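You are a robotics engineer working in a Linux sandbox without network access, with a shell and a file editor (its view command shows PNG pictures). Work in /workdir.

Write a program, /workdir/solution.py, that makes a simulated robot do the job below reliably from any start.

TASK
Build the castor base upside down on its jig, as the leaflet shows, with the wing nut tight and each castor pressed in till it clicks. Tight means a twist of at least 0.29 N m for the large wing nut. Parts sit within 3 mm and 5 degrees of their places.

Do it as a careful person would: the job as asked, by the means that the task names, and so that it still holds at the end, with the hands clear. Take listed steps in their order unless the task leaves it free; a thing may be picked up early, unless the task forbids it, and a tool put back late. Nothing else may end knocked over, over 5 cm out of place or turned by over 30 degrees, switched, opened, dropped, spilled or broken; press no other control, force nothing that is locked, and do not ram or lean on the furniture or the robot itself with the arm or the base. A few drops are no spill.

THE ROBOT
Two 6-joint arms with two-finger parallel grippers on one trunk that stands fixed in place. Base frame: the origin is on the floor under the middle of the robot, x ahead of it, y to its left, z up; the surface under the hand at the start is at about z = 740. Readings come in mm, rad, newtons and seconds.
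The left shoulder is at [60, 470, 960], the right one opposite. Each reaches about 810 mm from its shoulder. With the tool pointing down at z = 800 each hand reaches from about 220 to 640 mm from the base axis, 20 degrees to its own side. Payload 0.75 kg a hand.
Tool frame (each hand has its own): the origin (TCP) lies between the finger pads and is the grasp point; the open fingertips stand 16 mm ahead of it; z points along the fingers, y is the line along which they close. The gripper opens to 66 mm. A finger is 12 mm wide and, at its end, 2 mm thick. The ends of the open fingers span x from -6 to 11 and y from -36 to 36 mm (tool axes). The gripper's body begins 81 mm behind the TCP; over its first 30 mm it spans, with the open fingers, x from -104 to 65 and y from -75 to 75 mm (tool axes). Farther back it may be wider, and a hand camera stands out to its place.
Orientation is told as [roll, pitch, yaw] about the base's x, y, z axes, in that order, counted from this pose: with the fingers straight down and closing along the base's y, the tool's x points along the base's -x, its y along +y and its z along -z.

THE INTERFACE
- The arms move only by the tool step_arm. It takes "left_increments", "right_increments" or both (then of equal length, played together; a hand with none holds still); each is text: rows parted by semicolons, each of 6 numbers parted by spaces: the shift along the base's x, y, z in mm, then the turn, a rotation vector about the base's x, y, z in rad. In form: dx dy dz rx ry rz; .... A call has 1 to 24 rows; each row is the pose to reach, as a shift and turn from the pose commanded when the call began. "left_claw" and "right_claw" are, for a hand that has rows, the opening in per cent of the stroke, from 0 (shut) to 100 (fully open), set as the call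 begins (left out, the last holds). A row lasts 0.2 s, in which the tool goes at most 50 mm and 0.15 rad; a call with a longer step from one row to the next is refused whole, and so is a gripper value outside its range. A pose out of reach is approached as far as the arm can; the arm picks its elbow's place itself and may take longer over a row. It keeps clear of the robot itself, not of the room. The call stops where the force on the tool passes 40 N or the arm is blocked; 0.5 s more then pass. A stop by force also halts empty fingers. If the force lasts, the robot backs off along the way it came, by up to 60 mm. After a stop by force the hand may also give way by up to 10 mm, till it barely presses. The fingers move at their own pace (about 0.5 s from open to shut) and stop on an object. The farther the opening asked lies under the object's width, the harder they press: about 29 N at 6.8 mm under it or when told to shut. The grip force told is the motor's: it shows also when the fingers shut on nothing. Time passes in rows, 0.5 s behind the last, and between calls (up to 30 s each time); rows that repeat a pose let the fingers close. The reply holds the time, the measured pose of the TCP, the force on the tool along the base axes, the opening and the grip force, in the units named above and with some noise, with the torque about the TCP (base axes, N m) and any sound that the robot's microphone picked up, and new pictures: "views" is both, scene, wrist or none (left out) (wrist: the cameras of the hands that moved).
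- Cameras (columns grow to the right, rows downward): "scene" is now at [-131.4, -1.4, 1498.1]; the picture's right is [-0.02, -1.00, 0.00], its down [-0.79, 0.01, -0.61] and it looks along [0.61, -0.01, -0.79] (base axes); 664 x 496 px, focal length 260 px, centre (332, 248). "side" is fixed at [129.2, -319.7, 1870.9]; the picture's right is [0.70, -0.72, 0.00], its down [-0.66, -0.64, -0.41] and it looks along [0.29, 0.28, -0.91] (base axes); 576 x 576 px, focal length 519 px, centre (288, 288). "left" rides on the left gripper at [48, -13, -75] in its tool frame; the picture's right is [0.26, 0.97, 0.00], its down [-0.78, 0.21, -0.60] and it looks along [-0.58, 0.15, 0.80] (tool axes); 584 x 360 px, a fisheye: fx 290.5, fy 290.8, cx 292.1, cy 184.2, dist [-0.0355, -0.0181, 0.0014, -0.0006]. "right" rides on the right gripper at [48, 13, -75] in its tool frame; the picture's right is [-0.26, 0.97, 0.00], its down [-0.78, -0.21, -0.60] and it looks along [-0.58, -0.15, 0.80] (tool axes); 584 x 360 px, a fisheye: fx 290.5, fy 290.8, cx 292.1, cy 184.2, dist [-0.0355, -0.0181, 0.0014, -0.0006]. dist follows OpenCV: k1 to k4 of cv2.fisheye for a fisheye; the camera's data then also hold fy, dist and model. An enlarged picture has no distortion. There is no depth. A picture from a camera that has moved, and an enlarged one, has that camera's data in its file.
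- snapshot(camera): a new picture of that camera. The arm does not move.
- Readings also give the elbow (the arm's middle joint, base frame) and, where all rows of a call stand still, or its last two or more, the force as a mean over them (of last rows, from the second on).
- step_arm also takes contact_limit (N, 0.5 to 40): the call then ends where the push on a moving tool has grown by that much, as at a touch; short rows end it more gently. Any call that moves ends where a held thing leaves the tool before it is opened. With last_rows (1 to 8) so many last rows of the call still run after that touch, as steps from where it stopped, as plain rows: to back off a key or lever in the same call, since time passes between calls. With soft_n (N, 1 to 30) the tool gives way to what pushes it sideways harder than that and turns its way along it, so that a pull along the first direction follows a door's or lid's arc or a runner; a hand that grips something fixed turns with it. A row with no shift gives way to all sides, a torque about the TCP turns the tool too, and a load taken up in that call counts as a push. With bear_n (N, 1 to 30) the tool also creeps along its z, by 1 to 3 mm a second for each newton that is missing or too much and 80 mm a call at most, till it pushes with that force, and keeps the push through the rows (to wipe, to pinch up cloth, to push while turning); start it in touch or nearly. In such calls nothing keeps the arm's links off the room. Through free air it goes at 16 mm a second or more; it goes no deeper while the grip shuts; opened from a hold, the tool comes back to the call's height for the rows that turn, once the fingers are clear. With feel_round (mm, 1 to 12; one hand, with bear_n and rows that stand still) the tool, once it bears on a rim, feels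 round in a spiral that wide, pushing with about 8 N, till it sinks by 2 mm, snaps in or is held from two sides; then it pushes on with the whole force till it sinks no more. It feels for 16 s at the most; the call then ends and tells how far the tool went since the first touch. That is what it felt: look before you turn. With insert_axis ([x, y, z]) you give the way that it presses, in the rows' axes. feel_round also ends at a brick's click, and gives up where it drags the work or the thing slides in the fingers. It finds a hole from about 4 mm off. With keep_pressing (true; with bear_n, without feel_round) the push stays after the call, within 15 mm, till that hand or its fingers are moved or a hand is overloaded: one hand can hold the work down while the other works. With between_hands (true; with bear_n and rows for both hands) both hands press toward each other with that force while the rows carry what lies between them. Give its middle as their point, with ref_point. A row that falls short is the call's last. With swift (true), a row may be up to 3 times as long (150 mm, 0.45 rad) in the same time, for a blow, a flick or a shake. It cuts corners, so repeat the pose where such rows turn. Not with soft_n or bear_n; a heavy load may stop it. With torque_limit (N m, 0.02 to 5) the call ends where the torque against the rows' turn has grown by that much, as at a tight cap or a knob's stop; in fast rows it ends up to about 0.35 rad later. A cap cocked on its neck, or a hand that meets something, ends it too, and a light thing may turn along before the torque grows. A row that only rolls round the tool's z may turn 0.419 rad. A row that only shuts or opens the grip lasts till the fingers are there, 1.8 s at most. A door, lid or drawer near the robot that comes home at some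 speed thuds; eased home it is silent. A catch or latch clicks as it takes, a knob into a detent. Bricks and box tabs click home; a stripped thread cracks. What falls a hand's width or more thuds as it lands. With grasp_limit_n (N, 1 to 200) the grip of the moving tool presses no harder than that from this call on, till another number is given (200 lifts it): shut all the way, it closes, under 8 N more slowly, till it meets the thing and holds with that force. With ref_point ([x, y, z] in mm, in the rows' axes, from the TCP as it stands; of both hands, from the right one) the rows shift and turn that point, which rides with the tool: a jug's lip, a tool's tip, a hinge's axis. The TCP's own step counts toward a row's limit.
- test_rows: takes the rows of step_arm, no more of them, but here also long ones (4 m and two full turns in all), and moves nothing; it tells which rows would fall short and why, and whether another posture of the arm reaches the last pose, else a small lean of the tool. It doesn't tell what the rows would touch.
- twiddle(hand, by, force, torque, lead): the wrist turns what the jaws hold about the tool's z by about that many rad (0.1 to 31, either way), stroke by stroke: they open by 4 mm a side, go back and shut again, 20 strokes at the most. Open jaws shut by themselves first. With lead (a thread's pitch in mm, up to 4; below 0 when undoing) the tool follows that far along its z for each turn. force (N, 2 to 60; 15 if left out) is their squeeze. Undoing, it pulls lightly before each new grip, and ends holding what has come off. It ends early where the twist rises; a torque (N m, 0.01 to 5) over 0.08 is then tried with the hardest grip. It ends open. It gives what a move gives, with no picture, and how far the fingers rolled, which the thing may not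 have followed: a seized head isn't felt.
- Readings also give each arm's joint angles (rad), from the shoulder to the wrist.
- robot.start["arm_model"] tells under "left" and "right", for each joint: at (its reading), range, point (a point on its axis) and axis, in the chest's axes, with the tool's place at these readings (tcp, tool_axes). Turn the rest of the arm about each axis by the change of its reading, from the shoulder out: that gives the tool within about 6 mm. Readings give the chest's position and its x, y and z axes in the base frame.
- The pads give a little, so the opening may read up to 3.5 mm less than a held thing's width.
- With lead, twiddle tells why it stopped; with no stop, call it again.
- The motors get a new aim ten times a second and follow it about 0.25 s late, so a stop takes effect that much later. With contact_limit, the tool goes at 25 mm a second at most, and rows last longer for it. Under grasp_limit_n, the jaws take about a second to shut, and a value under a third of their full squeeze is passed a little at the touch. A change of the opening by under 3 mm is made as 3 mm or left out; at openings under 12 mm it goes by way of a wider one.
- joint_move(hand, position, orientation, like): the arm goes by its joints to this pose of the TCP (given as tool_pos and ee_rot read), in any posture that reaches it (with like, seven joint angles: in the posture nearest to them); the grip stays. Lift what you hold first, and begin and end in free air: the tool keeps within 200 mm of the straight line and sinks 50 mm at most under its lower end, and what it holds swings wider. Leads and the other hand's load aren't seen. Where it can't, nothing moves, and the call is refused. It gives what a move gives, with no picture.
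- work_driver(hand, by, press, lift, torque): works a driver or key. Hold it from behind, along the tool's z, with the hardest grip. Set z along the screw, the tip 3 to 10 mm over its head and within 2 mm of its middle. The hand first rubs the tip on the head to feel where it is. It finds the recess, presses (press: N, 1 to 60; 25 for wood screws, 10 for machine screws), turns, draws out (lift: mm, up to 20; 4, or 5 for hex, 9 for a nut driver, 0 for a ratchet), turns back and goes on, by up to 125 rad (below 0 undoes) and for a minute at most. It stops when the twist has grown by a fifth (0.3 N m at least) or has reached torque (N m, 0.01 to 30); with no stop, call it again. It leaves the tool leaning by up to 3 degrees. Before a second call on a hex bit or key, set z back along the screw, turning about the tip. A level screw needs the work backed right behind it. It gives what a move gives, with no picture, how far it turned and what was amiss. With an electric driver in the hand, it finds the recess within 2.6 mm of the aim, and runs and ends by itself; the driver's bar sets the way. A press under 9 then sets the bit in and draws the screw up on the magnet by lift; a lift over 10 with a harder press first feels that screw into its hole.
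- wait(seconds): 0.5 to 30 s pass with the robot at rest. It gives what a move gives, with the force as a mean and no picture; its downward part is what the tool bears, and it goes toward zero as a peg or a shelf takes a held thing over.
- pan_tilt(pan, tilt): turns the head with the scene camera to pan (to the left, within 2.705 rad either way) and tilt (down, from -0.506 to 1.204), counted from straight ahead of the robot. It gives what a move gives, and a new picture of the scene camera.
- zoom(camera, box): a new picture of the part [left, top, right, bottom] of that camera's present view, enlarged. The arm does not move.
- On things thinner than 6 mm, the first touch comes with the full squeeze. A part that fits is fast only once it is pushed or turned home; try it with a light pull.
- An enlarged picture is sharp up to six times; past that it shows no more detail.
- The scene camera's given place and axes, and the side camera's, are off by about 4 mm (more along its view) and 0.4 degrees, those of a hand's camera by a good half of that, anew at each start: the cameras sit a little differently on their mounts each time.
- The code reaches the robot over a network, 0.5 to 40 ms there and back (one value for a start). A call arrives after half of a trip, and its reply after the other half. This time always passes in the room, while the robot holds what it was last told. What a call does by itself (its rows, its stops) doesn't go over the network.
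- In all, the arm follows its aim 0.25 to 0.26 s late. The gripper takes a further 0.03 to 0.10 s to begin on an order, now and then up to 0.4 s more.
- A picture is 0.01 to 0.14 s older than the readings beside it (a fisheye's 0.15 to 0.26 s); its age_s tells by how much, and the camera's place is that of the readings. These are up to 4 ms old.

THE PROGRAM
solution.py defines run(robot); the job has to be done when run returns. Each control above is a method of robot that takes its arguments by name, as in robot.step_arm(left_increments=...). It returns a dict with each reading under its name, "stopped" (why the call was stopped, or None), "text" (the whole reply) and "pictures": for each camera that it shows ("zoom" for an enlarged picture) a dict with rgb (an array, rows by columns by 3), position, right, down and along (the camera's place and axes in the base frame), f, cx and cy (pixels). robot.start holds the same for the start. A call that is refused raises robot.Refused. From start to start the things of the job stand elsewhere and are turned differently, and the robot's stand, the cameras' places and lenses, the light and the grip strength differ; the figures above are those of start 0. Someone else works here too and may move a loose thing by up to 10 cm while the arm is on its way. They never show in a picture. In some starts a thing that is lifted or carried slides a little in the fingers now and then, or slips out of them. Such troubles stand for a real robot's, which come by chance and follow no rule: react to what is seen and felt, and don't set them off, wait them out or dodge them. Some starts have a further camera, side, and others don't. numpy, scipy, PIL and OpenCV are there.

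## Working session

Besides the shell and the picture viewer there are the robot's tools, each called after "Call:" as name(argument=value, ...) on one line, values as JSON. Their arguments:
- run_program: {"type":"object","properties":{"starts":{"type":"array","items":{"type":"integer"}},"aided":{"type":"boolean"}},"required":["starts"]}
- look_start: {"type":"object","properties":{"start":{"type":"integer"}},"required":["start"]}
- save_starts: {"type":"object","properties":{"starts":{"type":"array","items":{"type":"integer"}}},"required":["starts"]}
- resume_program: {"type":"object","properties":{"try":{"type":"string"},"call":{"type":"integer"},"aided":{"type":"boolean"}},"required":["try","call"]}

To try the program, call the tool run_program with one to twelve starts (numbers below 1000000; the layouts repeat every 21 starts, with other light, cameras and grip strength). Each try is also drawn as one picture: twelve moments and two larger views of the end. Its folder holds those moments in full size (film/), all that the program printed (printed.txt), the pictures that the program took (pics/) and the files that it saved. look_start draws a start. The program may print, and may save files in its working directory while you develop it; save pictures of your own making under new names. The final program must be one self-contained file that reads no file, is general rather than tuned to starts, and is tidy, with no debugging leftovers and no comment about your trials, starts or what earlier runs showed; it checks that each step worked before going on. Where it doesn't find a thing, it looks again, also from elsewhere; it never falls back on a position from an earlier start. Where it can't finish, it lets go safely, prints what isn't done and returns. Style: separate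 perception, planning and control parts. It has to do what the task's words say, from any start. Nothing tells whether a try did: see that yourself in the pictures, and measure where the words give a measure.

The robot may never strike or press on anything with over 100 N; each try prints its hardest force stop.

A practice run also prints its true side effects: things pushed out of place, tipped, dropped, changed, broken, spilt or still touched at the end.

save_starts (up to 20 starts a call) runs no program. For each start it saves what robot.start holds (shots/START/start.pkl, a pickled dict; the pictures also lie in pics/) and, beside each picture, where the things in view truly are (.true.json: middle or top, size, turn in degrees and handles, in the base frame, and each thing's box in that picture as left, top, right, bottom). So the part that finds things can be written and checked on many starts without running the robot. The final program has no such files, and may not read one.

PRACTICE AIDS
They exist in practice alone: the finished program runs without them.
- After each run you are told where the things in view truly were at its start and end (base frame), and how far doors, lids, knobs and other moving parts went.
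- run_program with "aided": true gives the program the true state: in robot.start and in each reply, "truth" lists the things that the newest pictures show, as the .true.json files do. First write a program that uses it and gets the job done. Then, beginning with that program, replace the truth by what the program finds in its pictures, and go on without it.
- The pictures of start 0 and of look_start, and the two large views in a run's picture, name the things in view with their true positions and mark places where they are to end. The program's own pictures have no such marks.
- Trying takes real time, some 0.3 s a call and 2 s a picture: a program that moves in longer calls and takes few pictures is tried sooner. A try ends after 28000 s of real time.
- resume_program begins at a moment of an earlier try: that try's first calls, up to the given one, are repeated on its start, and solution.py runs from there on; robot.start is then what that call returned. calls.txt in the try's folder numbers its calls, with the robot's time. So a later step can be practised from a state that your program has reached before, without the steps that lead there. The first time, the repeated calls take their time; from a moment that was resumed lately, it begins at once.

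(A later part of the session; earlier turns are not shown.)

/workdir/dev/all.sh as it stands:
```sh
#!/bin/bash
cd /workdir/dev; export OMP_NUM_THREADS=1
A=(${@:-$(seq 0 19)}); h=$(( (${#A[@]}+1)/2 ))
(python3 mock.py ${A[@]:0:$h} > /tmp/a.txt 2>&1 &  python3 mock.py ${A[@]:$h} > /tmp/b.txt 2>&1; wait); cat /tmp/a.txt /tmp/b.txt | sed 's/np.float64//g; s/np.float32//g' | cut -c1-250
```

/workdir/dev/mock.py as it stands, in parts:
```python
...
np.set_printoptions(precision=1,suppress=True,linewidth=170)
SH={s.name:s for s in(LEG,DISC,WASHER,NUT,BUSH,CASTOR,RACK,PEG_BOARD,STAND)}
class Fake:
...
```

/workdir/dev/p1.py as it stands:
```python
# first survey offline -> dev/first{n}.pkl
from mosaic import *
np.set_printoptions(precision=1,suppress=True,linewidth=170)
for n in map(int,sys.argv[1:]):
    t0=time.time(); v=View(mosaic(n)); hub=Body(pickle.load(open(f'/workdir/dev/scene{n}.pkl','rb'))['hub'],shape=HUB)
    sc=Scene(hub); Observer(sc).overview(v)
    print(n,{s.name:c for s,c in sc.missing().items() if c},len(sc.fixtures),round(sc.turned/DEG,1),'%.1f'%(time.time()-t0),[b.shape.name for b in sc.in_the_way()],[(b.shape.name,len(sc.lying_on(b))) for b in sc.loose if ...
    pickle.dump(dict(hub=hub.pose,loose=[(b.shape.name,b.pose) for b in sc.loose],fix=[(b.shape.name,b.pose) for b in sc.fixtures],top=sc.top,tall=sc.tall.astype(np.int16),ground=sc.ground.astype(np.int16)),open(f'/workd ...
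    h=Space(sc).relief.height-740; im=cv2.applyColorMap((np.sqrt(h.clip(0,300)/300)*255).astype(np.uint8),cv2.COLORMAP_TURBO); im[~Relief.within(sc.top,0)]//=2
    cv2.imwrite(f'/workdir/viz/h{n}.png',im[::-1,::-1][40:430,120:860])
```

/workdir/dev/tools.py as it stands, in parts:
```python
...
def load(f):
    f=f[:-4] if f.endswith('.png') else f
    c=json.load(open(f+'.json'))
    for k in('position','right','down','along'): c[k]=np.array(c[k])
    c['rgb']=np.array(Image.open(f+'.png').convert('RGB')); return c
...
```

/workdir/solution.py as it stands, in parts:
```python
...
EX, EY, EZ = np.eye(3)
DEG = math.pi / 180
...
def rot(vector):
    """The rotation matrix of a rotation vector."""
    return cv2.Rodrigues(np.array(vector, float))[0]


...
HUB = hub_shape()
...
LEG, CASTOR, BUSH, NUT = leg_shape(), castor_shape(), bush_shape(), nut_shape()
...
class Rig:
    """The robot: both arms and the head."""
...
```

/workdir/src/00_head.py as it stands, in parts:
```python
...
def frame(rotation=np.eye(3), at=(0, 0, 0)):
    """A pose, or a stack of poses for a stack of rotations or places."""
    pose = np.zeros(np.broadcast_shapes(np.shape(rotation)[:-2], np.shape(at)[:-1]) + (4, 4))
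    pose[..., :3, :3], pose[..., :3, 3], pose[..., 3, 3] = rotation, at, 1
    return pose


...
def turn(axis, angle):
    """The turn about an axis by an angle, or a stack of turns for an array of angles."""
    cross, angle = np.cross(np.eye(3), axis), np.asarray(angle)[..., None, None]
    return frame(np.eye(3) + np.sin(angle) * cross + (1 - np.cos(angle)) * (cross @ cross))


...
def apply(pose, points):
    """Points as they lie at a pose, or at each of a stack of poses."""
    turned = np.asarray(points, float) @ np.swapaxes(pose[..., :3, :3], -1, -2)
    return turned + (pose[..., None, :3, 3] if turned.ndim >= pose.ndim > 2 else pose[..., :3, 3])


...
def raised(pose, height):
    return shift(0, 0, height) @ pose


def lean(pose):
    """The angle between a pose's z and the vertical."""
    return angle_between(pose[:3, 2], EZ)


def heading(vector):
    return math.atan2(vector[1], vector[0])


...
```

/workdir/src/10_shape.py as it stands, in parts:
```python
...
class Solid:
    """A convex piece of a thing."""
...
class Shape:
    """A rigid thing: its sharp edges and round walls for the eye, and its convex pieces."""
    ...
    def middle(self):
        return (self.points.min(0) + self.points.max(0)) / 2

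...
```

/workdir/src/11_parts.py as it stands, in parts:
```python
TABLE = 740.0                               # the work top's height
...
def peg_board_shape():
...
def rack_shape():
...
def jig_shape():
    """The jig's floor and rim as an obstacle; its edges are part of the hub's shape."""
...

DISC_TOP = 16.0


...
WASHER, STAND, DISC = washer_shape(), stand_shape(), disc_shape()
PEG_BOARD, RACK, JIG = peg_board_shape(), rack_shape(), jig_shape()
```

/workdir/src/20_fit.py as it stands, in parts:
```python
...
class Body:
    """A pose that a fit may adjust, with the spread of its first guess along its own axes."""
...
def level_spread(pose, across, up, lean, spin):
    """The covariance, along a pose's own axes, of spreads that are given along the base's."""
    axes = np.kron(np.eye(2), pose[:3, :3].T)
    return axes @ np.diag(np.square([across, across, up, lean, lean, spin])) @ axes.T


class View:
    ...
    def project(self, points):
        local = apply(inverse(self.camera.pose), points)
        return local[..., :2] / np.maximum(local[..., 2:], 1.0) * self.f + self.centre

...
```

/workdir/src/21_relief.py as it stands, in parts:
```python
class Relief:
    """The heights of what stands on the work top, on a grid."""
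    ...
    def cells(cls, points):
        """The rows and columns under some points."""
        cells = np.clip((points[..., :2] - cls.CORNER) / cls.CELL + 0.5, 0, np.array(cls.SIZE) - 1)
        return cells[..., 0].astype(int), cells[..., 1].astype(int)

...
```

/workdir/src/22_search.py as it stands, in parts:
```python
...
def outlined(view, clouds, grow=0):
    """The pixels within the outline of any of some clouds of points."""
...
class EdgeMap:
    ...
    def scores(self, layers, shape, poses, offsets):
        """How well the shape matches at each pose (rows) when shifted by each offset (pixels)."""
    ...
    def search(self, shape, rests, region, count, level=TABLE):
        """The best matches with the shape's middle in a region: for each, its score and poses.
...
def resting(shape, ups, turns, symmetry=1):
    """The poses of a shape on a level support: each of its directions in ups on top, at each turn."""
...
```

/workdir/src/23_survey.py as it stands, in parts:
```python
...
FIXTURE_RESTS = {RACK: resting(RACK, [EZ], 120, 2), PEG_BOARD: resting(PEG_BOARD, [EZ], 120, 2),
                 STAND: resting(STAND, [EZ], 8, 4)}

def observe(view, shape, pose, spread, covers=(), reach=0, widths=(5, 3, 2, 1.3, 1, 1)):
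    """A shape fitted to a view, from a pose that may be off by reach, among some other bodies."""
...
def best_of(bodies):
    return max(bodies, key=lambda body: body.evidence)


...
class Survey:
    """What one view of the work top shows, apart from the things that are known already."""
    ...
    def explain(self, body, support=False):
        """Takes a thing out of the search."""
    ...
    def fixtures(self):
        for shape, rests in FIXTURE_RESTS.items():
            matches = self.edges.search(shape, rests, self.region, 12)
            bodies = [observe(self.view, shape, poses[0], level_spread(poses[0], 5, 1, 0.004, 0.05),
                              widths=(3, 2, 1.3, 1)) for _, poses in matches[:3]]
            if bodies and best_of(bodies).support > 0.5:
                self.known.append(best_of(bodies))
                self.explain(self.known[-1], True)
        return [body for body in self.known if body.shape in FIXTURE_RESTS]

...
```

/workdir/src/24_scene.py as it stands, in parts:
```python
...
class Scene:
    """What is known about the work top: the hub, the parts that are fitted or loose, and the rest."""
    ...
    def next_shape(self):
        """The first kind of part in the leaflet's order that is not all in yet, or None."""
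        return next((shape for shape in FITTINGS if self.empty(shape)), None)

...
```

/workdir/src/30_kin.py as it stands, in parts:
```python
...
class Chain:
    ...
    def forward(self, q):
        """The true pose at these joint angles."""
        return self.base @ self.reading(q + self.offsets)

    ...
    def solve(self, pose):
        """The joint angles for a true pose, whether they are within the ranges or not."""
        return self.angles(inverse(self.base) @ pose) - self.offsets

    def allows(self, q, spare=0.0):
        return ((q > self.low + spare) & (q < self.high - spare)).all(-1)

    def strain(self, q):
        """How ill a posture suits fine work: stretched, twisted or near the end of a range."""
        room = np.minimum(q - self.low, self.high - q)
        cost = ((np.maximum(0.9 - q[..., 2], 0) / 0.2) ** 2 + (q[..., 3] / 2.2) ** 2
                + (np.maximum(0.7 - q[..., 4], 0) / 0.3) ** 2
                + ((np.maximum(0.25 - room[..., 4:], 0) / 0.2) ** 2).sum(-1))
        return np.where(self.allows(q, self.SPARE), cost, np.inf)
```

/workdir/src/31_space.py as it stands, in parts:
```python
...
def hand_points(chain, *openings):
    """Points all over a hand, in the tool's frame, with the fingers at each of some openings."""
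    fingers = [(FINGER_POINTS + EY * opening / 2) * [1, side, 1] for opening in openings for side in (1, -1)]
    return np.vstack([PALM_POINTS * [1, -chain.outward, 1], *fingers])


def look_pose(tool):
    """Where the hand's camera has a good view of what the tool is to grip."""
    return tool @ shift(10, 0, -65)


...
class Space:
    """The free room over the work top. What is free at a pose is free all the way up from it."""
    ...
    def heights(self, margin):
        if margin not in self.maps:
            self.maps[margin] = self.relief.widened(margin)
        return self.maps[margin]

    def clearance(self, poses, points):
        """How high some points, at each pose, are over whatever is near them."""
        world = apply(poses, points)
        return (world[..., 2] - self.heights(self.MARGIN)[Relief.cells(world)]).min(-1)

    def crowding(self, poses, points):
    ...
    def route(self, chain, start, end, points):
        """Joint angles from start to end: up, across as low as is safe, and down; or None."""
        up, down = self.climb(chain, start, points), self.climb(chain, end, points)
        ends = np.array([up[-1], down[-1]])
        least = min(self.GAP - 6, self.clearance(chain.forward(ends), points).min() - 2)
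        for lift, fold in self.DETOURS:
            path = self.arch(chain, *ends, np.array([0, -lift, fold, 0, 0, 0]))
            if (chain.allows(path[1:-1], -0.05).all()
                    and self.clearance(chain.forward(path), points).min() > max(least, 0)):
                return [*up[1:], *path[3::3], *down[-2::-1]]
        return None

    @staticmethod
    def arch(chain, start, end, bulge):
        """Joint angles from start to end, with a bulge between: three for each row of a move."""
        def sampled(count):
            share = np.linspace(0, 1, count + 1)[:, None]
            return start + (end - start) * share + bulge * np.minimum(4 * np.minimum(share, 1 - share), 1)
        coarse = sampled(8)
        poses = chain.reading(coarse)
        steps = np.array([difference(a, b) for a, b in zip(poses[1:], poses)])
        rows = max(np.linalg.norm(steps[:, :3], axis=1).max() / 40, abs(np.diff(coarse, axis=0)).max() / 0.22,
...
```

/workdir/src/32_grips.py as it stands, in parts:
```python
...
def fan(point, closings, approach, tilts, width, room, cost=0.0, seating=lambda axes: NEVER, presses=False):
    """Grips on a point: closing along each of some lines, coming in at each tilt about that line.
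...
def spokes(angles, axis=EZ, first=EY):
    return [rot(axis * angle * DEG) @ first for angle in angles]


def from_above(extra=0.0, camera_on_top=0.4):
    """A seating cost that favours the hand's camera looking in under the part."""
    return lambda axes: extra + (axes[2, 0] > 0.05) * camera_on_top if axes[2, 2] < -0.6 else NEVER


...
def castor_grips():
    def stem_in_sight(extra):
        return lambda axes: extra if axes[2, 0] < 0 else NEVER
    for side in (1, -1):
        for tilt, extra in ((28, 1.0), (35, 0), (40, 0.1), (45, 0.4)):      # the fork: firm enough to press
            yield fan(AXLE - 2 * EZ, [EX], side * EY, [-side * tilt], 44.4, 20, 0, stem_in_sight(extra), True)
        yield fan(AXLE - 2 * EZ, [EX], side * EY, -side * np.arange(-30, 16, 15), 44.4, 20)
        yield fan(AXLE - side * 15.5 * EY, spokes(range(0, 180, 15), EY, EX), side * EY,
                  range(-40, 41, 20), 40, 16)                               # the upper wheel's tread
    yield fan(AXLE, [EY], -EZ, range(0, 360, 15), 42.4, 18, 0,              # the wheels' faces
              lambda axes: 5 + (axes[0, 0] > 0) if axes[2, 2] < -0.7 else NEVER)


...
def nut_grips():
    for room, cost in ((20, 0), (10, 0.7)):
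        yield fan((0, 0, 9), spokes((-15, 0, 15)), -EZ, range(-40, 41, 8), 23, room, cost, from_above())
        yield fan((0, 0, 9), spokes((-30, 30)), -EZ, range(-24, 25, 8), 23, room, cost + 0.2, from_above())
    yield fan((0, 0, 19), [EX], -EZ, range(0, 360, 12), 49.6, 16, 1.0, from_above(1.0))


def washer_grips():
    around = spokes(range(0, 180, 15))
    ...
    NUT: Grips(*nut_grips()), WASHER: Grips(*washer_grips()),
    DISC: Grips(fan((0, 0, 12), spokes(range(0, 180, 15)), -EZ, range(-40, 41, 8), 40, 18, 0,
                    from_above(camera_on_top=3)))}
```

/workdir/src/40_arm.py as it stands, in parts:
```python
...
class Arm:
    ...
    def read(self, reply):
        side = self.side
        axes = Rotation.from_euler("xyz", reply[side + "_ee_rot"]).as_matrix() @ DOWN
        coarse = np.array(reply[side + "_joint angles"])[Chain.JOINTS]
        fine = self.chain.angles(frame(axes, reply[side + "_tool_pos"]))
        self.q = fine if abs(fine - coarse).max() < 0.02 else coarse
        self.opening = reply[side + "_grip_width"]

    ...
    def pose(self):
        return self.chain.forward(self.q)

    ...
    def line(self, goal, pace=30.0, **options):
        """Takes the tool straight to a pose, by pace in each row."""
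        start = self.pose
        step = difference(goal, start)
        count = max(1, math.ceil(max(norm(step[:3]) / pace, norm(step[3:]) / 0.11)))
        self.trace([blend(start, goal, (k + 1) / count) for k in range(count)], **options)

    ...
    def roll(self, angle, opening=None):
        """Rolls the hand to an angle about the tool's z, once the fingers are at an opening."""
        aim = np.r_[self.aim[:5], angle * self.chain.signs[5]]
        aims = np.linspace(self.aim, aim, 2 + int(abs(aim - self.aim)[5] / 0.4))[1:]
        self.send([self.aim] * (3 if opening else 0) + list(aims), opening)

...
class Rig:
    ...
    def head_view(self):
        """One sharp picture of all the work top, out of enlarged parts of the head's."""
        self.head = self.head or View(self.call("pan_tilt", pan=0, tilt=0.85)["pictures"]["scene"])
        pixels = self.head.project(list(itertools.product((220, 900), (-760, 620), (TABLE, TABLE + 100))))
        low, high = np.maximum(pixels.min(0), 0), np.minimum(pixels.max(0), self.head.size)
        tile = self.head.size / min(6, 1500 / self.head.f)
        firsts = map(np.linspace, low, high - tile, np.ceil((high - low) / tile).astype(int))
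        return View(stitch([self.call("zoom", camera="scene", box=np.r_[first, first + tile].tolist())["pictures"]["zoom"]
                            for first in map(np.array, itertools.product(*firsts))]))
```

```bash
cd /workdir; python3 - <<'E'
p='/workdir/src/11_parts.py'; s=open(p).read()
s=s.replace('''DISC_TOP = 16.0
''','''def leaflet_shape():
    """The leaflet, which leans back on its prop. Origin: the middle of its foot; x: away from the reader."""
    leaflet = Shape(6.0, "leaflet")
    corners, normal = np.array([(0, 211, 0), (147, 211, 259), (147, -211, 259), (0, -211, 0)]), (-259, 0, 147)
    for a, b in zip(corners, np.roll(corners, -1, 0)):
        leaflet.line(a, b, normal, normal)
    leaflet.solids.append(Solid([*corners, (195, 211, 0), (195, -211, 0)]))
    return leaflet


DISC_TOP = 16.0
''')
s=s.replace("PEG_BOARD, RACK, JIG = peg_board_shape(), rack_shape(), jig_shape()","PEG_BOARD, RACK, JIG, LEAFLET = peg_board_shape(), rack_shape(), jig_shape(), leaflet_shape()")
open(p,'w').write(s)
p='/workdir/src/23_survey.py'; s=open(p).read()
s=s.replace('''                 STAND: resting(STAND, [EZ], 8, 4)}''','''                 STAND: resting(STAND, [EZ], 8, 4), LEAFLET: turn(EZ, np.arange(-24, 25) * DEG)}''')
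s=s.replace('''        for shape, rests in FIXTURE_RESTS.items():
            matches = self.edges.search(shape, rests, self.region, 12)
''','''        behind = self.known[0].pose[:3, 3] + list(itertools.product((250, 450), (-200, 200), [LEAFLET.middle[2]]))
        for shape, rests in FIXTURE_RESTS.items():
            region = outlined(self.view, [behind]) if shape is LEAFLET else self.region
            matches = self.edges.search(shape, rests, region, 12)
''')
open(p,'w').write(s)
p='/workdir/src/40_arm.py'; s=open(p).read()
s=s.replace("itertools.product((220, 900), (-760, 620), (TABLE, TABLE + 100))))","[*itertools.product((220, 900), (-760, 620), [TABLE]), (970, 0, TABLE + 270)]").replace("self.head.project(list([","self.head.project([").replace("TABLE + 270)]\n","TABLE + 270)])\n")
open(p,'w').write(s)
p='/workdir/dev/p1.py'; s=open(p).read()
s=s.replace("    print(n,{s.name","    for b in sc.fixtures[3:]: print('leaf %.2f'%b.support,b.pose[:3,3]-hub.pose[:3,3],round(heading(b.pose[:,0])/DEG,1),end=' ')\n    print(n,{s.name")
open(p,'w').write(s)
E
grep -n "self.head.project" src/40_arm.py; cd dev; export OMP_NUM_THREADS=1; (python3 p1.py 0 1 2 3 4 5 6 7 8 9 > /tmp/a.txt 2>&1 &  python3 p1.py 10 11 12 13 14 15 16 17 18 19 > /tmp/b.txt 2>&1; wait); cat /tmp/a.txt /tmp/b.txt | cut -c1-60
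```

```text
240:        pixels = self.head.project([*itertools.product((220, 900), (-760, 620), [TABLE]), (970, 0, TABLE + 270)])
leaf 0.71 [236.7  20.7  -1.1] -0.9 0 {} 4 0.0 6.4 ['leg', 'b
leaf 0.76 [254.9 -19.5  -0.3] 3.0 1 {} 4 0.0 5.6 ['bush', 'b
leaf 0.71 [234.5  54.2  -0.1] 0.2 2 {} 4 0.0 5.7 ['bush', 'b
leaf 0.75 [244.6  32.4  -0.9] -7.5 3 {} 4 0.0 5.6 ['castor']
leaf 0.73 [254.4 -47.5  -0.5] 4.2 4 {} 4 0.0 5.6 ['bush', 'b
leaf 0.73 [269.5 -18.7  -1.1] 0.3 5 {} 4 0.0 5.5 [] []
leaf 0.74 [266.2 -16.5  -1. ] 1.0 6 {} 4 0.0 5.7 ['bush'] []
leaf 0.72 [250.6 -31.5  -1.1] -6.0 7 {} 4 0.0 5.9 ['bush'] [
leaf 0.73 [267.6 -17.5  -1.1] 1.9 8 {} 4 0.0 5.9 ['bush'] []
leaf 0.73 [259.7  20.8  -0.9] -2.4 9 {} 4 1.0 6.4 ['bush'] [
10 {} 3 0.0 5.6 ['bush'] []
11 {} 3 0.0 6.5 ['bush', 'bush', 'bush'] [('clamp disc', 1)]
12 {} 3 0.0 6.6 ['bush', 'bush'] []
13 {} 3 0.0 4.7 ['castor'] [('clamp disc', 1)]
14 {} 3 0.0 6.7 ['bush', 'bush'] []
15 {} 3 0.0 4.7 ['bush', 'bush'] [('clamp disc', 1)]
16 {} 3 0.0 6.1 ['bush', 'bush', 'bush'] [('clamp disc', 1)]
17 {} 3 0.0 4.8 ['bush', 'wing nut'] [('clamp disc', 1)]
18 {} 3 0.0 4.7 [] [('clamp disc', 1)]
19 {} 3 0.0 7.0 ['bush'] []
```

```bash
cd /workdir; python3 - <<'E'
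p='/workdir/dev/p1.py'; s=open(p).read()
s=s.replace("for n in map(int","""_fx=Survey.fixtures
def fixtures(s):
    f=_fx(s)
    if not any(b.shape is LEAFLET for b in f):
        c=s.known[0].pose[:3,3]; P=np.array([frame(rot(EZ*a*DEG),c+[x,y,0]) for a in range(-10,11,2) for x in range(228,280,4) for y in range(-80,81,4)])
        sc=s.edges.scores(s.edges.coarse,LEAFLET,P,np.zeros((1,2),int))[:,0]
        b=best_of(observe(s.view,LEAFLET,p,level_spread(p,5,1,.004,.05)) for p in P[np.argsort(-sc)[:10]]); s.known.append(b); s.explain(b,True); f.append(b)
    return f
Survey.fixtures=fixtures
for n in map(int""")
open(p,'w').write(s)
p='/workdir/dev/mock.py'; s=open(p).read()
s=s.replace("PEG_BOARD,STAND)","PEG_BOARD,STAND,LEAFLET)")
open(p,'w').write(s)

p='/workdir/src/32_grips.py'; s=open(p).read()
s=s.replace("range(-40, 41, 20), 40, 16)                               # the upper wheel's tread","range(-60, 61, 15), 40, 16)                               # a wheel's tread")
s=s.replace('''    yield fan((0, 0, 19), [EX], -EZ, range(0, 360, 12), 49.6, 16, 1.0, from_above(1.0))
''','''    yield fan((0, 0, 19), [EX], -EZ, range(0, 360, 12), 49.6, 16, 1.0, from_above(1.0))
    for x in (-19, 19):                 # one wing, where there is no room for more
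        yield fan((x, 0, 20), [EY], -EZ, range(-45, 46, 15), 4.7, 10, 2.0)
''')
s=s.replace("spokes(range(0, 180, 15)), -EZ, range(-40, 41, 8), 40, 18, 0,","spokes(range(0, 180, 15)), -EZ, range(-48, 49, 6), 40, 18, 0,")
open(p,'w').write(s)

p='/workdir/src/31_space.py'; s=open(p).read()
s=s.replace('''    def clearance(self, poses, points):
        """How high some points, at each pose, are over whatever is near them."""
        world = apply(poses, points)
        return (world[..., 2] - self.heights(self.MARGIN)[Relief.cells(world)]).min(-1)
''','''    def clearance(self, poses, points, margin=MARGIN):
        """How high some points, at each pose, are over whatever is near them."""
        world = apply(poses, points)
        return (world[..., 2] - self.heights(margin)[Relief.cells(world)]).min(-1)
''')
a=s.index("        least = min(self.GAP - 6"); b=s.index("    @staticmethod\n    def arch")
s=s[:a]+'''        for margin in (self.MARGIN, 4, 0):
            least = min(self.GAP - 6, self.clearance(chain.forward(ends), points, margin).min() - 4)
            for lift, fold in self.DETOURS if least > 0 else ():
                path = self.arch(chain, *ends, np.array([0, -lift, fold, 0, 0, 0]))
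                if (chain.allows(path[1:-1], -0.05).all()
                        and self.clearance(chain.forward(path), points, margin).min() > least):
                    return [*up[1:], *path[3::3], *down[-2::-1]]
        return None

'''+s[b:]
open(p,'w').write(s)
E
cd dev; export OMP_NUM_THREADS=1; (python3 p1.py 10 11 12 13 14 > /tmp/a.txt 2>&1 &  python3 p1.py 15 16 17 18 19 > /tmp/b.txt 2>&1; wait); cat /tmp/a.txt /tmp/b.txt | cut -c1-50;  ./all.sh | grep -v ^Trying
```

```text
leaf 0.83 [241.  -14.6  -2.5] 0.6 10 {} 4 0.0 6.5 
leaf 0.84 [246.2  78.7  -2.8] 4.0 11 {} 4 0.0 8.4 
leaf 0.77 [233.8  30.4  -2.5] 4.8 12 {} 4 0.0 7.4 
leaf 0.82 [246.7  14.6  -2.3] 3.1 13 {} 4 0.0 5.0 
leaf 0.81 [236.6  47.9  -2.5] 3.7 14 {} 4 0.0 7.3 
leaf 0.83 [259.7   2.8  -3.1] 1.5 15 {} 4 0.0 6.4 
leaf 0.84 [242.7  -0.9   3.1] -0.3 16 {} 4 0.0 7.4
leaf 0.83 [253.8  34.3  -2.8] 1.3 17 {} 4 0.0 5.6 
leaf 0.80 [243.5  -0.7  -1.9] -0.0 18 {} 4 0.0 5.2
leaf 0.84 [242.4 -18.8   3. ] -0.7 19 {} 4 0.0 7.1
0 ok t 722 cpu 28 calls 423 pics 127 stage 6 turns 7
  empty [108] hub [500. -85. 740.] finish [(0.3), (1.8)]
   [678.4 220.5 760.9] up [-0.  0.  1.] yaw -96 take [(inf), (inf)] alone [(inf), (inf)] on [] stg 160 4.0
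1 ['1 x leg not fitted'] t 191 cpu 11 calls 102 pics 29 stage 2 turns 3
2 ok t 755 cpu 27 calls 420 pics 124 stage 5 turns 7
3 ok t 828 cpu 29 calls 455 pics 129 stage 6 turns 9
  empty [114] hub [550. -35. 740.] finish [(0.3), (inf)]
   [725.5 319.7 762. ] up [ 0. -0.  1.] yaw -66 take [(inf), (inf)] alone [(inf), (inf)] on [] stg 148 4.0
4 ['1 x leg not fitted'] t 247 cpu 17 calls 131 pics 36 stage 4 turns 4
  empty [-108] hub [557.5  15.  740. ] finish [(0.2), (0.3)]
   [ 772.2 -291.   748.3] up [0. 0. 1.] yaw 4 take [(inf), (inf)] alone [(inf), (inf)] on [] stg 180 4.0
5 ['1 x clamp disc not fitted'] t 230 cpu 14 calls 123 pics 35 stage 2 turns 4
  empty [130] hub [507.5  15.  740. ] finish [(0.2), (2.7)]
   [ 716.  -170.9  751.9] up [-0.  0.  1.] yaw 6 take [(inf), (inf)] alone [(inf), (inf)] on [] stg 432 4.0
6 ['1 x bush not fitted'] t 479 cpu 22 calls 282 pics 82 stage 2 turns 4
  empty [108] hub [500. -85. 740.] finish [(0.3), (1.8)]
   [665.  255.3 760.4] up [ 0. -0.  1.] yaw 52 take [(inf), (inf)] alone [(inf), (inf)] on [] stg 144 4.0
7 ['1 x leg not fitted'] t 169 cpu 8 calls 90 pics 26 stage 1 turns 3
  empty [177] hub [500.  15. 740.] finish [(0.0), (0.3)]
   [695.  317.7 760.7] up [ 0. -0.  1.] yaw 84 take [(inf), (inf)] alone [(inf), (inf)] on [] stg 156 4.0
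8 ['1 x leg not fitted'] t 157 cpu 8 calls 89 pics 26 stage 1 turns 3
9 ok t 772 cpu 28 calls 445 pics 130 stage 7 turns 7
  empty [108] hub [498. -85. 740.] finish [(0.3), (1.7)]
   [717.2 234.9 760.3] up [ 0. -0.  1.] yaw 36 take [(inf), (inf)] alone [(inf), (inf)] on [] stg 170 4.0
10 ['1 x leg not fitted'] t 191 cpu 9 calls 101 pics 29 stage 2 turns 3
11 ok t 882 cpu 36 calls 487 pics 138 stage 10 turns 6
12 ok t 765 cpu 27 calls 429 pics 126 stage 6 turns 6
  empty [-54] hub [555.5  15.  740. ] finish [(inf), (0.6)]
   [ 765.2 -375.2  760.5] up [-0.  1. -0.] yaw 48 take [(inf), (inf)] alone [(inf), (inf)] on [] stg 432 4.2
13 ['1 x castor not fitted'] t 731 cpu 29 calls 405 pics 117 stage 4 turns 8
  empty [108] hub [495. -85. 740.] finish [(0.6), (0.6)]
   [ 770.1 -559.2  762.1] up [1. 0. 0.] yaw -93 take [(inf), (inf)] alone [(inf), (inf)] on [] stg 432 4.2
14 ['1 x castor not fitted'] t 709 cpu 33 calls 396 pics 117 stage 5 turns 5
15 ok t 822 cpu 32 calls 454 pics 130 stage 7 turns 7
  empty [104] hub [500. -35. 740.] finish [(0.1), (inf)]
   [671.6 282.2 760.2] up [ 0. -0.  1.] yaw 73 take [(inf), (inf)] alone [(inf), (inf)] on [] stg 168 4.0
16 ['1 x leg not fitted'] t 214 cpu 13 calls 115 pics 32 stage 3 turns 3
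17 ok t 790 cpu 25 calls 438 pics 126 stage 6 turns 6
  empty [114] hub [550. -35. 740.] finish [(0.3), (inf)]
   [735.9 337.1 759.9] up [ 0. -0.  1.] yaw 52 take [(inf), (inf)] alone [(inf), (inf)] on [] stg 145 4.0
18 ['1 x leg not fitted'] t 164 cpu 5 calls 85 pics 24 stage 0 turns 4
19 ok t 712 cpu 24 calls 407 pics 121 stage 4 turns 7
```

```bash
cd /workdir/dev; cat > stuck.py <<'E'
from mock import *
def scene_of(n):
    F=pickle.load(open(f'/workdir/dev/first{n}.pkl','rb')); S=pickle.load(open(f'/tmp/stuck{n}.pkl','rb')); sc=Scene(Body(S['hub'],shape=HUB))
    sc.top=F['top']; sc.tall=F['tall'].astype(np.float32); sc.ground=F['ground'].astype(np.float32); sc.loose=[Body(p,shape=SH[k]) for k,p in S['loose']]; sc.fixtures=[Body(p,shape=SH[k]) for k,p in F['fix']]
    sc.fitted={(SH[k[0]],k[1]):p for k,p in S['fitted'].items()}; return sc,Rig(Fake(n))
if __name__=='__main__':
  for n in map(int,sys.argv[1:]):
    sc,rig=scene_of(n); shape=sc.next_shape(); b=[b for b in sc.loose if b.shape is shape][0]; arm=rig.arms[int(shape is not LEG)]; ch=arm.chain; g=GRIPS[shape]; sp=Space(sc,[b])
    T=b.pose@g.poses; ok=(-T[:,2,2]>.45)&(abs(T[:,2,1])<.3); q=ch.solve(T); print(n,shape.name,b.centre,ok.sum(),'maxq2',q[ok,2].max())
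    idx=[i for i in np.argsort(-q[:,2]) if ok[i] and q[i,2]>.45]
    for i in idx[:14:2]:
        P=hand_points(ch,g.openings[i],g.widths[i]); W=apply(T[i],P); r=W[:,2]-sp.heights(0)[Relief.cells(W)]
        print('  tilt %.0f'%(180-lean(T[i])/DEG),np.array2string(q[i],precision=2),'%.1f'%ch.strain(q[i]),[bool(ch.allows(ch.solve(o),.04)) for o in(raised(T[i],70),look_pose(T[i]))],'room %.1f'%r.min(),P[r.argmin()],W[r.argmin()])
E
OMP_NUM_THREADS=1 python3 stuck.py 5 6 13 14
```

```text
5 clamp disc [ 772.2 -291.   748.3] 408 maxq2 0.7910775092553997
  tilt 48 [0.22 1.2  0.79 0.28 0.33 2.8 ] inf [True, False] room -14.8 [-110.   -9.  -92.] [ 624.5 -333.5  737.1]
  tilt 48 [ 0.22  1.21  0.74  0.25  0.36 -0.31] inf [True, False] room 5.6 [ 9.  31.  16.2] [ 761.5 -261.8  745.6]
  tilt 48 [0.15 1.27 0.64 0.67 0.54 2.23] inf [False, True] room -39.7 [-110.   27.  -92.] [ 660.9 -400.   737.1]
  tilt 42 [ 0.29  1.27  0.58 -0.26  0.58 -2.77] inf [False, True] room 1.3 [-110.   27.  -92.] [ 620.6 -329.8  753.2]
  tilt 48 [ 0.36  1.32  0.55 -0.7   0.64 -2.16] inf [False, True] room -2.9 [-110.   27.  -92.] [ 616.4 -289.4  737.1]
  tilt 42 [ 0.29  1.31  0.48 -0.24  0.63  0.35] inf [False, True] room 5.7 [  9.  -31.   16.2] [ 773.5 -321.9  745.7]
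6 bush [ 716.  -170.9  751.9] 336 maxq2 0.9271714076442812
  tilt 47 [ 0.44  1.11  0.93 -0.17  0.28 -2.92] inf [False, False] room 9.3 [-110.   27.  -92.] [ 582.8 -251.7  749.3]
  tilt 47 [ 0.44  1.12  0.88 -0.15  0.31  0.2 ] inf [True, False] room 15.9 [  9.  -23.   16.2] [ 724.1 -192.4  755.9]
  tilt 47 [ 0.51  1.16  0.83 -0.69  0.46 -2.22] inf [True, True] room -22.2 [-110.   -9. -138.] [ 528.9 -182.4  780.9]
  tilt 48 [0.3  1.23 0.69 0.78 0.64 2.05] inf [True, True] room 8.4 [-110.   27.  -92.] [ 641.  -307.4  748.4]
  tilt 35 [ 0.44  1.24  0.55 -0.05  0.73 -3.05] inf [False, False] room 16.1 [-1.5 23.  16.2] [ 722.7 -193.   756.1]
  tilt 47 [ 0.57  1.31  0.52 -0.76  0.79 -2.01] inf [False, True] room -22.2 [-110.   27. -138.] [ 526.8 -169.1  780.9]
  tilt 35 [0.38 1.27 0.49 0.22 0.78 2.79] inf [False, True] room 16.1 [-1.5 18.5 16.2] [ 725.5 -186.9  756.1]
13 castor [ 765.2 -375.2  760.5] 232 maxq2 1.107469580277165
  tilt 59 [ 0.14  1.07  1.11 -2.2   0.1  -0.88] inf [False, False] room -44.9 [-110.   27.  -92.] [ 629.7 -418.6  731.8]
  tilt 59 [0.05 1.08 1.08 1.73 0.22 1.28] inf [False, False] room -45.0 [-110.   -9.  -92.] [ 632.5 -420.8  731.8]
  tilt 59 [ 0.23  1.12  1.01 -1.48  0.38 -1.43] inf [True, True] room -11.8 [-110.   -27.  -107.3] [ 624.9 -324.2  739.7]
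  tilt 59 [-0.03  1.16  0.91  1.35  0.52  1.5 ] inf [True, True] room -21.5 [-110.  -27.  -92.] [ 636.9 -441.4  731.7]
  tilt 44 [ 0.14  1.11  0.86 -0.16  0.41 -2.93] inf [False, True] room -5.2 [-110.   27.  -92.] [ 623.4 -418.9  771.6]
  tilt 44 [ 0.14  1.12  0.8  -0.14  0.45  0.2 ] inf [True, True] room 29.2 [  9.  -30.   16.2] [ 776.6 -415.2  769.2]
  tilt 44 [ 0.2   1.16  0.75 -0.55  0.58 -2.36] inf [True, True] room 29.1 [ -1.5 -30.   16.2] [ 781.8 -355.8  769.1]
14 castor [ 770.1 -559.2  762.1] 54 maxq2 0.8304273869222287
  tilt 59 [ 0.08  1.22  0.83 -1.29  0.73 -1.41] inf [True, True] room -23.5 [-110.   27.  -92.] [ 634.9 -466.   716.5]
  tilt 47 [-0.31  1.22  0.72  0.88  0.82  1.43] inf [True, True] room 6.8 [-110.  -27.  -92.] [ 624.5 -654.2  746.8]
  tilt 62 [-0.36  1.29  0.7   1.25  0.91 -2.02] inf [False, True] room -2.9 [ 69.  29. -67.] [ 661.7 -616.3  737.1]
  tilt 44 [ 0.04  1.25  0.62 -0.75  0.83 -1.93] inf [True, True] room 15.0 [-1.5 32.2 16.2] [ 736.6 -571.6  755. ]
  tilt 34 [-0.24  1.24  0.56  0.43  0.91  1.84] inf [False, True] room 8.2 [ -1.5 -30.   16.2] [ 727.3 -542.9  748.2]
```

```bash
cd /workdir; ls; wc -l src/*.py; ls dev; ls runs | tail -5
```

```text
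__pycache__
dev
pics
runs
shots
solution.py
src
start0
viz
   124 src/00_head.py
   123 src/10_shape.py
   226 src/11_parts.py
    33 src/12_fittings.py
   212 src/20_fit.py
    48 src/21_relief.py
   151 src/22_search.py
   228 src/23_survey.py
   104 src/24_scene.py
   219 src/25_observer.py
    82 src/26_calib.py
    79 src/30_kin.py
   132 src/31_space.py
    97 src/32_grips.py
   282 src/33_plan.py
   245 src/40_arm.py
   399 src/41_work.py
   130 src/90_job.py
  2914 total
all.sh
base.py
cal.pkl
cam0.pkl
castor0.pkl
d1.py
d2.py
d3.py
d4.py
d5.py
dbg.py
e_1.py
e_10.py
e_11.py
e_12.py
e_13.py
e_2.py
e_3.py
e_4.py
e_5.py
e_6.py
e_7.py
e_8.py
e_9.py
e_cal.py
e_cal2.py
e_fric.py
e_model.py
e_survey.py
first0.pkl
first1.pkl
first10.pkl
first11.pkl
first12.pkl
first13.pkl
first14.pkl
first15.pkl
first16.pkl
first17.pkl
first18.pkl
first19.pkl
first2.pkl
first3.pkl
first4.pkl
first5.pkl
first6.pkl
first7.pkl
first8.pkl
first9.pkl
h1.py
k1.py
leg.pkl
lib.py
m_cal.py
m_castor.py
m_err.py
m_finger.py
m_fric.py
m_grip.py
m_hub.py
m_hub2.py
m_k.py
m_leaf.py
m_leg.py
m_rack.py
m_rack2.py
m_small.py
mk.sh
mock.py
mosaic.py
old_kin.py
p1.py
scene0.pkl
scene1.pkl
scene10.pkl
scene11.pkl
scene12.pkl
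scene13.pkl
scene14.pkl
scene15.pkl
scene16.pkl
scene17.pkl
scene18.pkl
scene19.pkl
scene2.pkl
scene3.pkl
scene4.pkl
scene5.pkl
scene6.pkl
scene7.pkl
scene8.pkl
scene9.pkl
sim.py
six.py
stuck.py
t.py
t1.py
t2.py
tools.py
truth.py
v1.py
xb.py
025_start15
025_start16
025_start17
025_start18
025_start19
```

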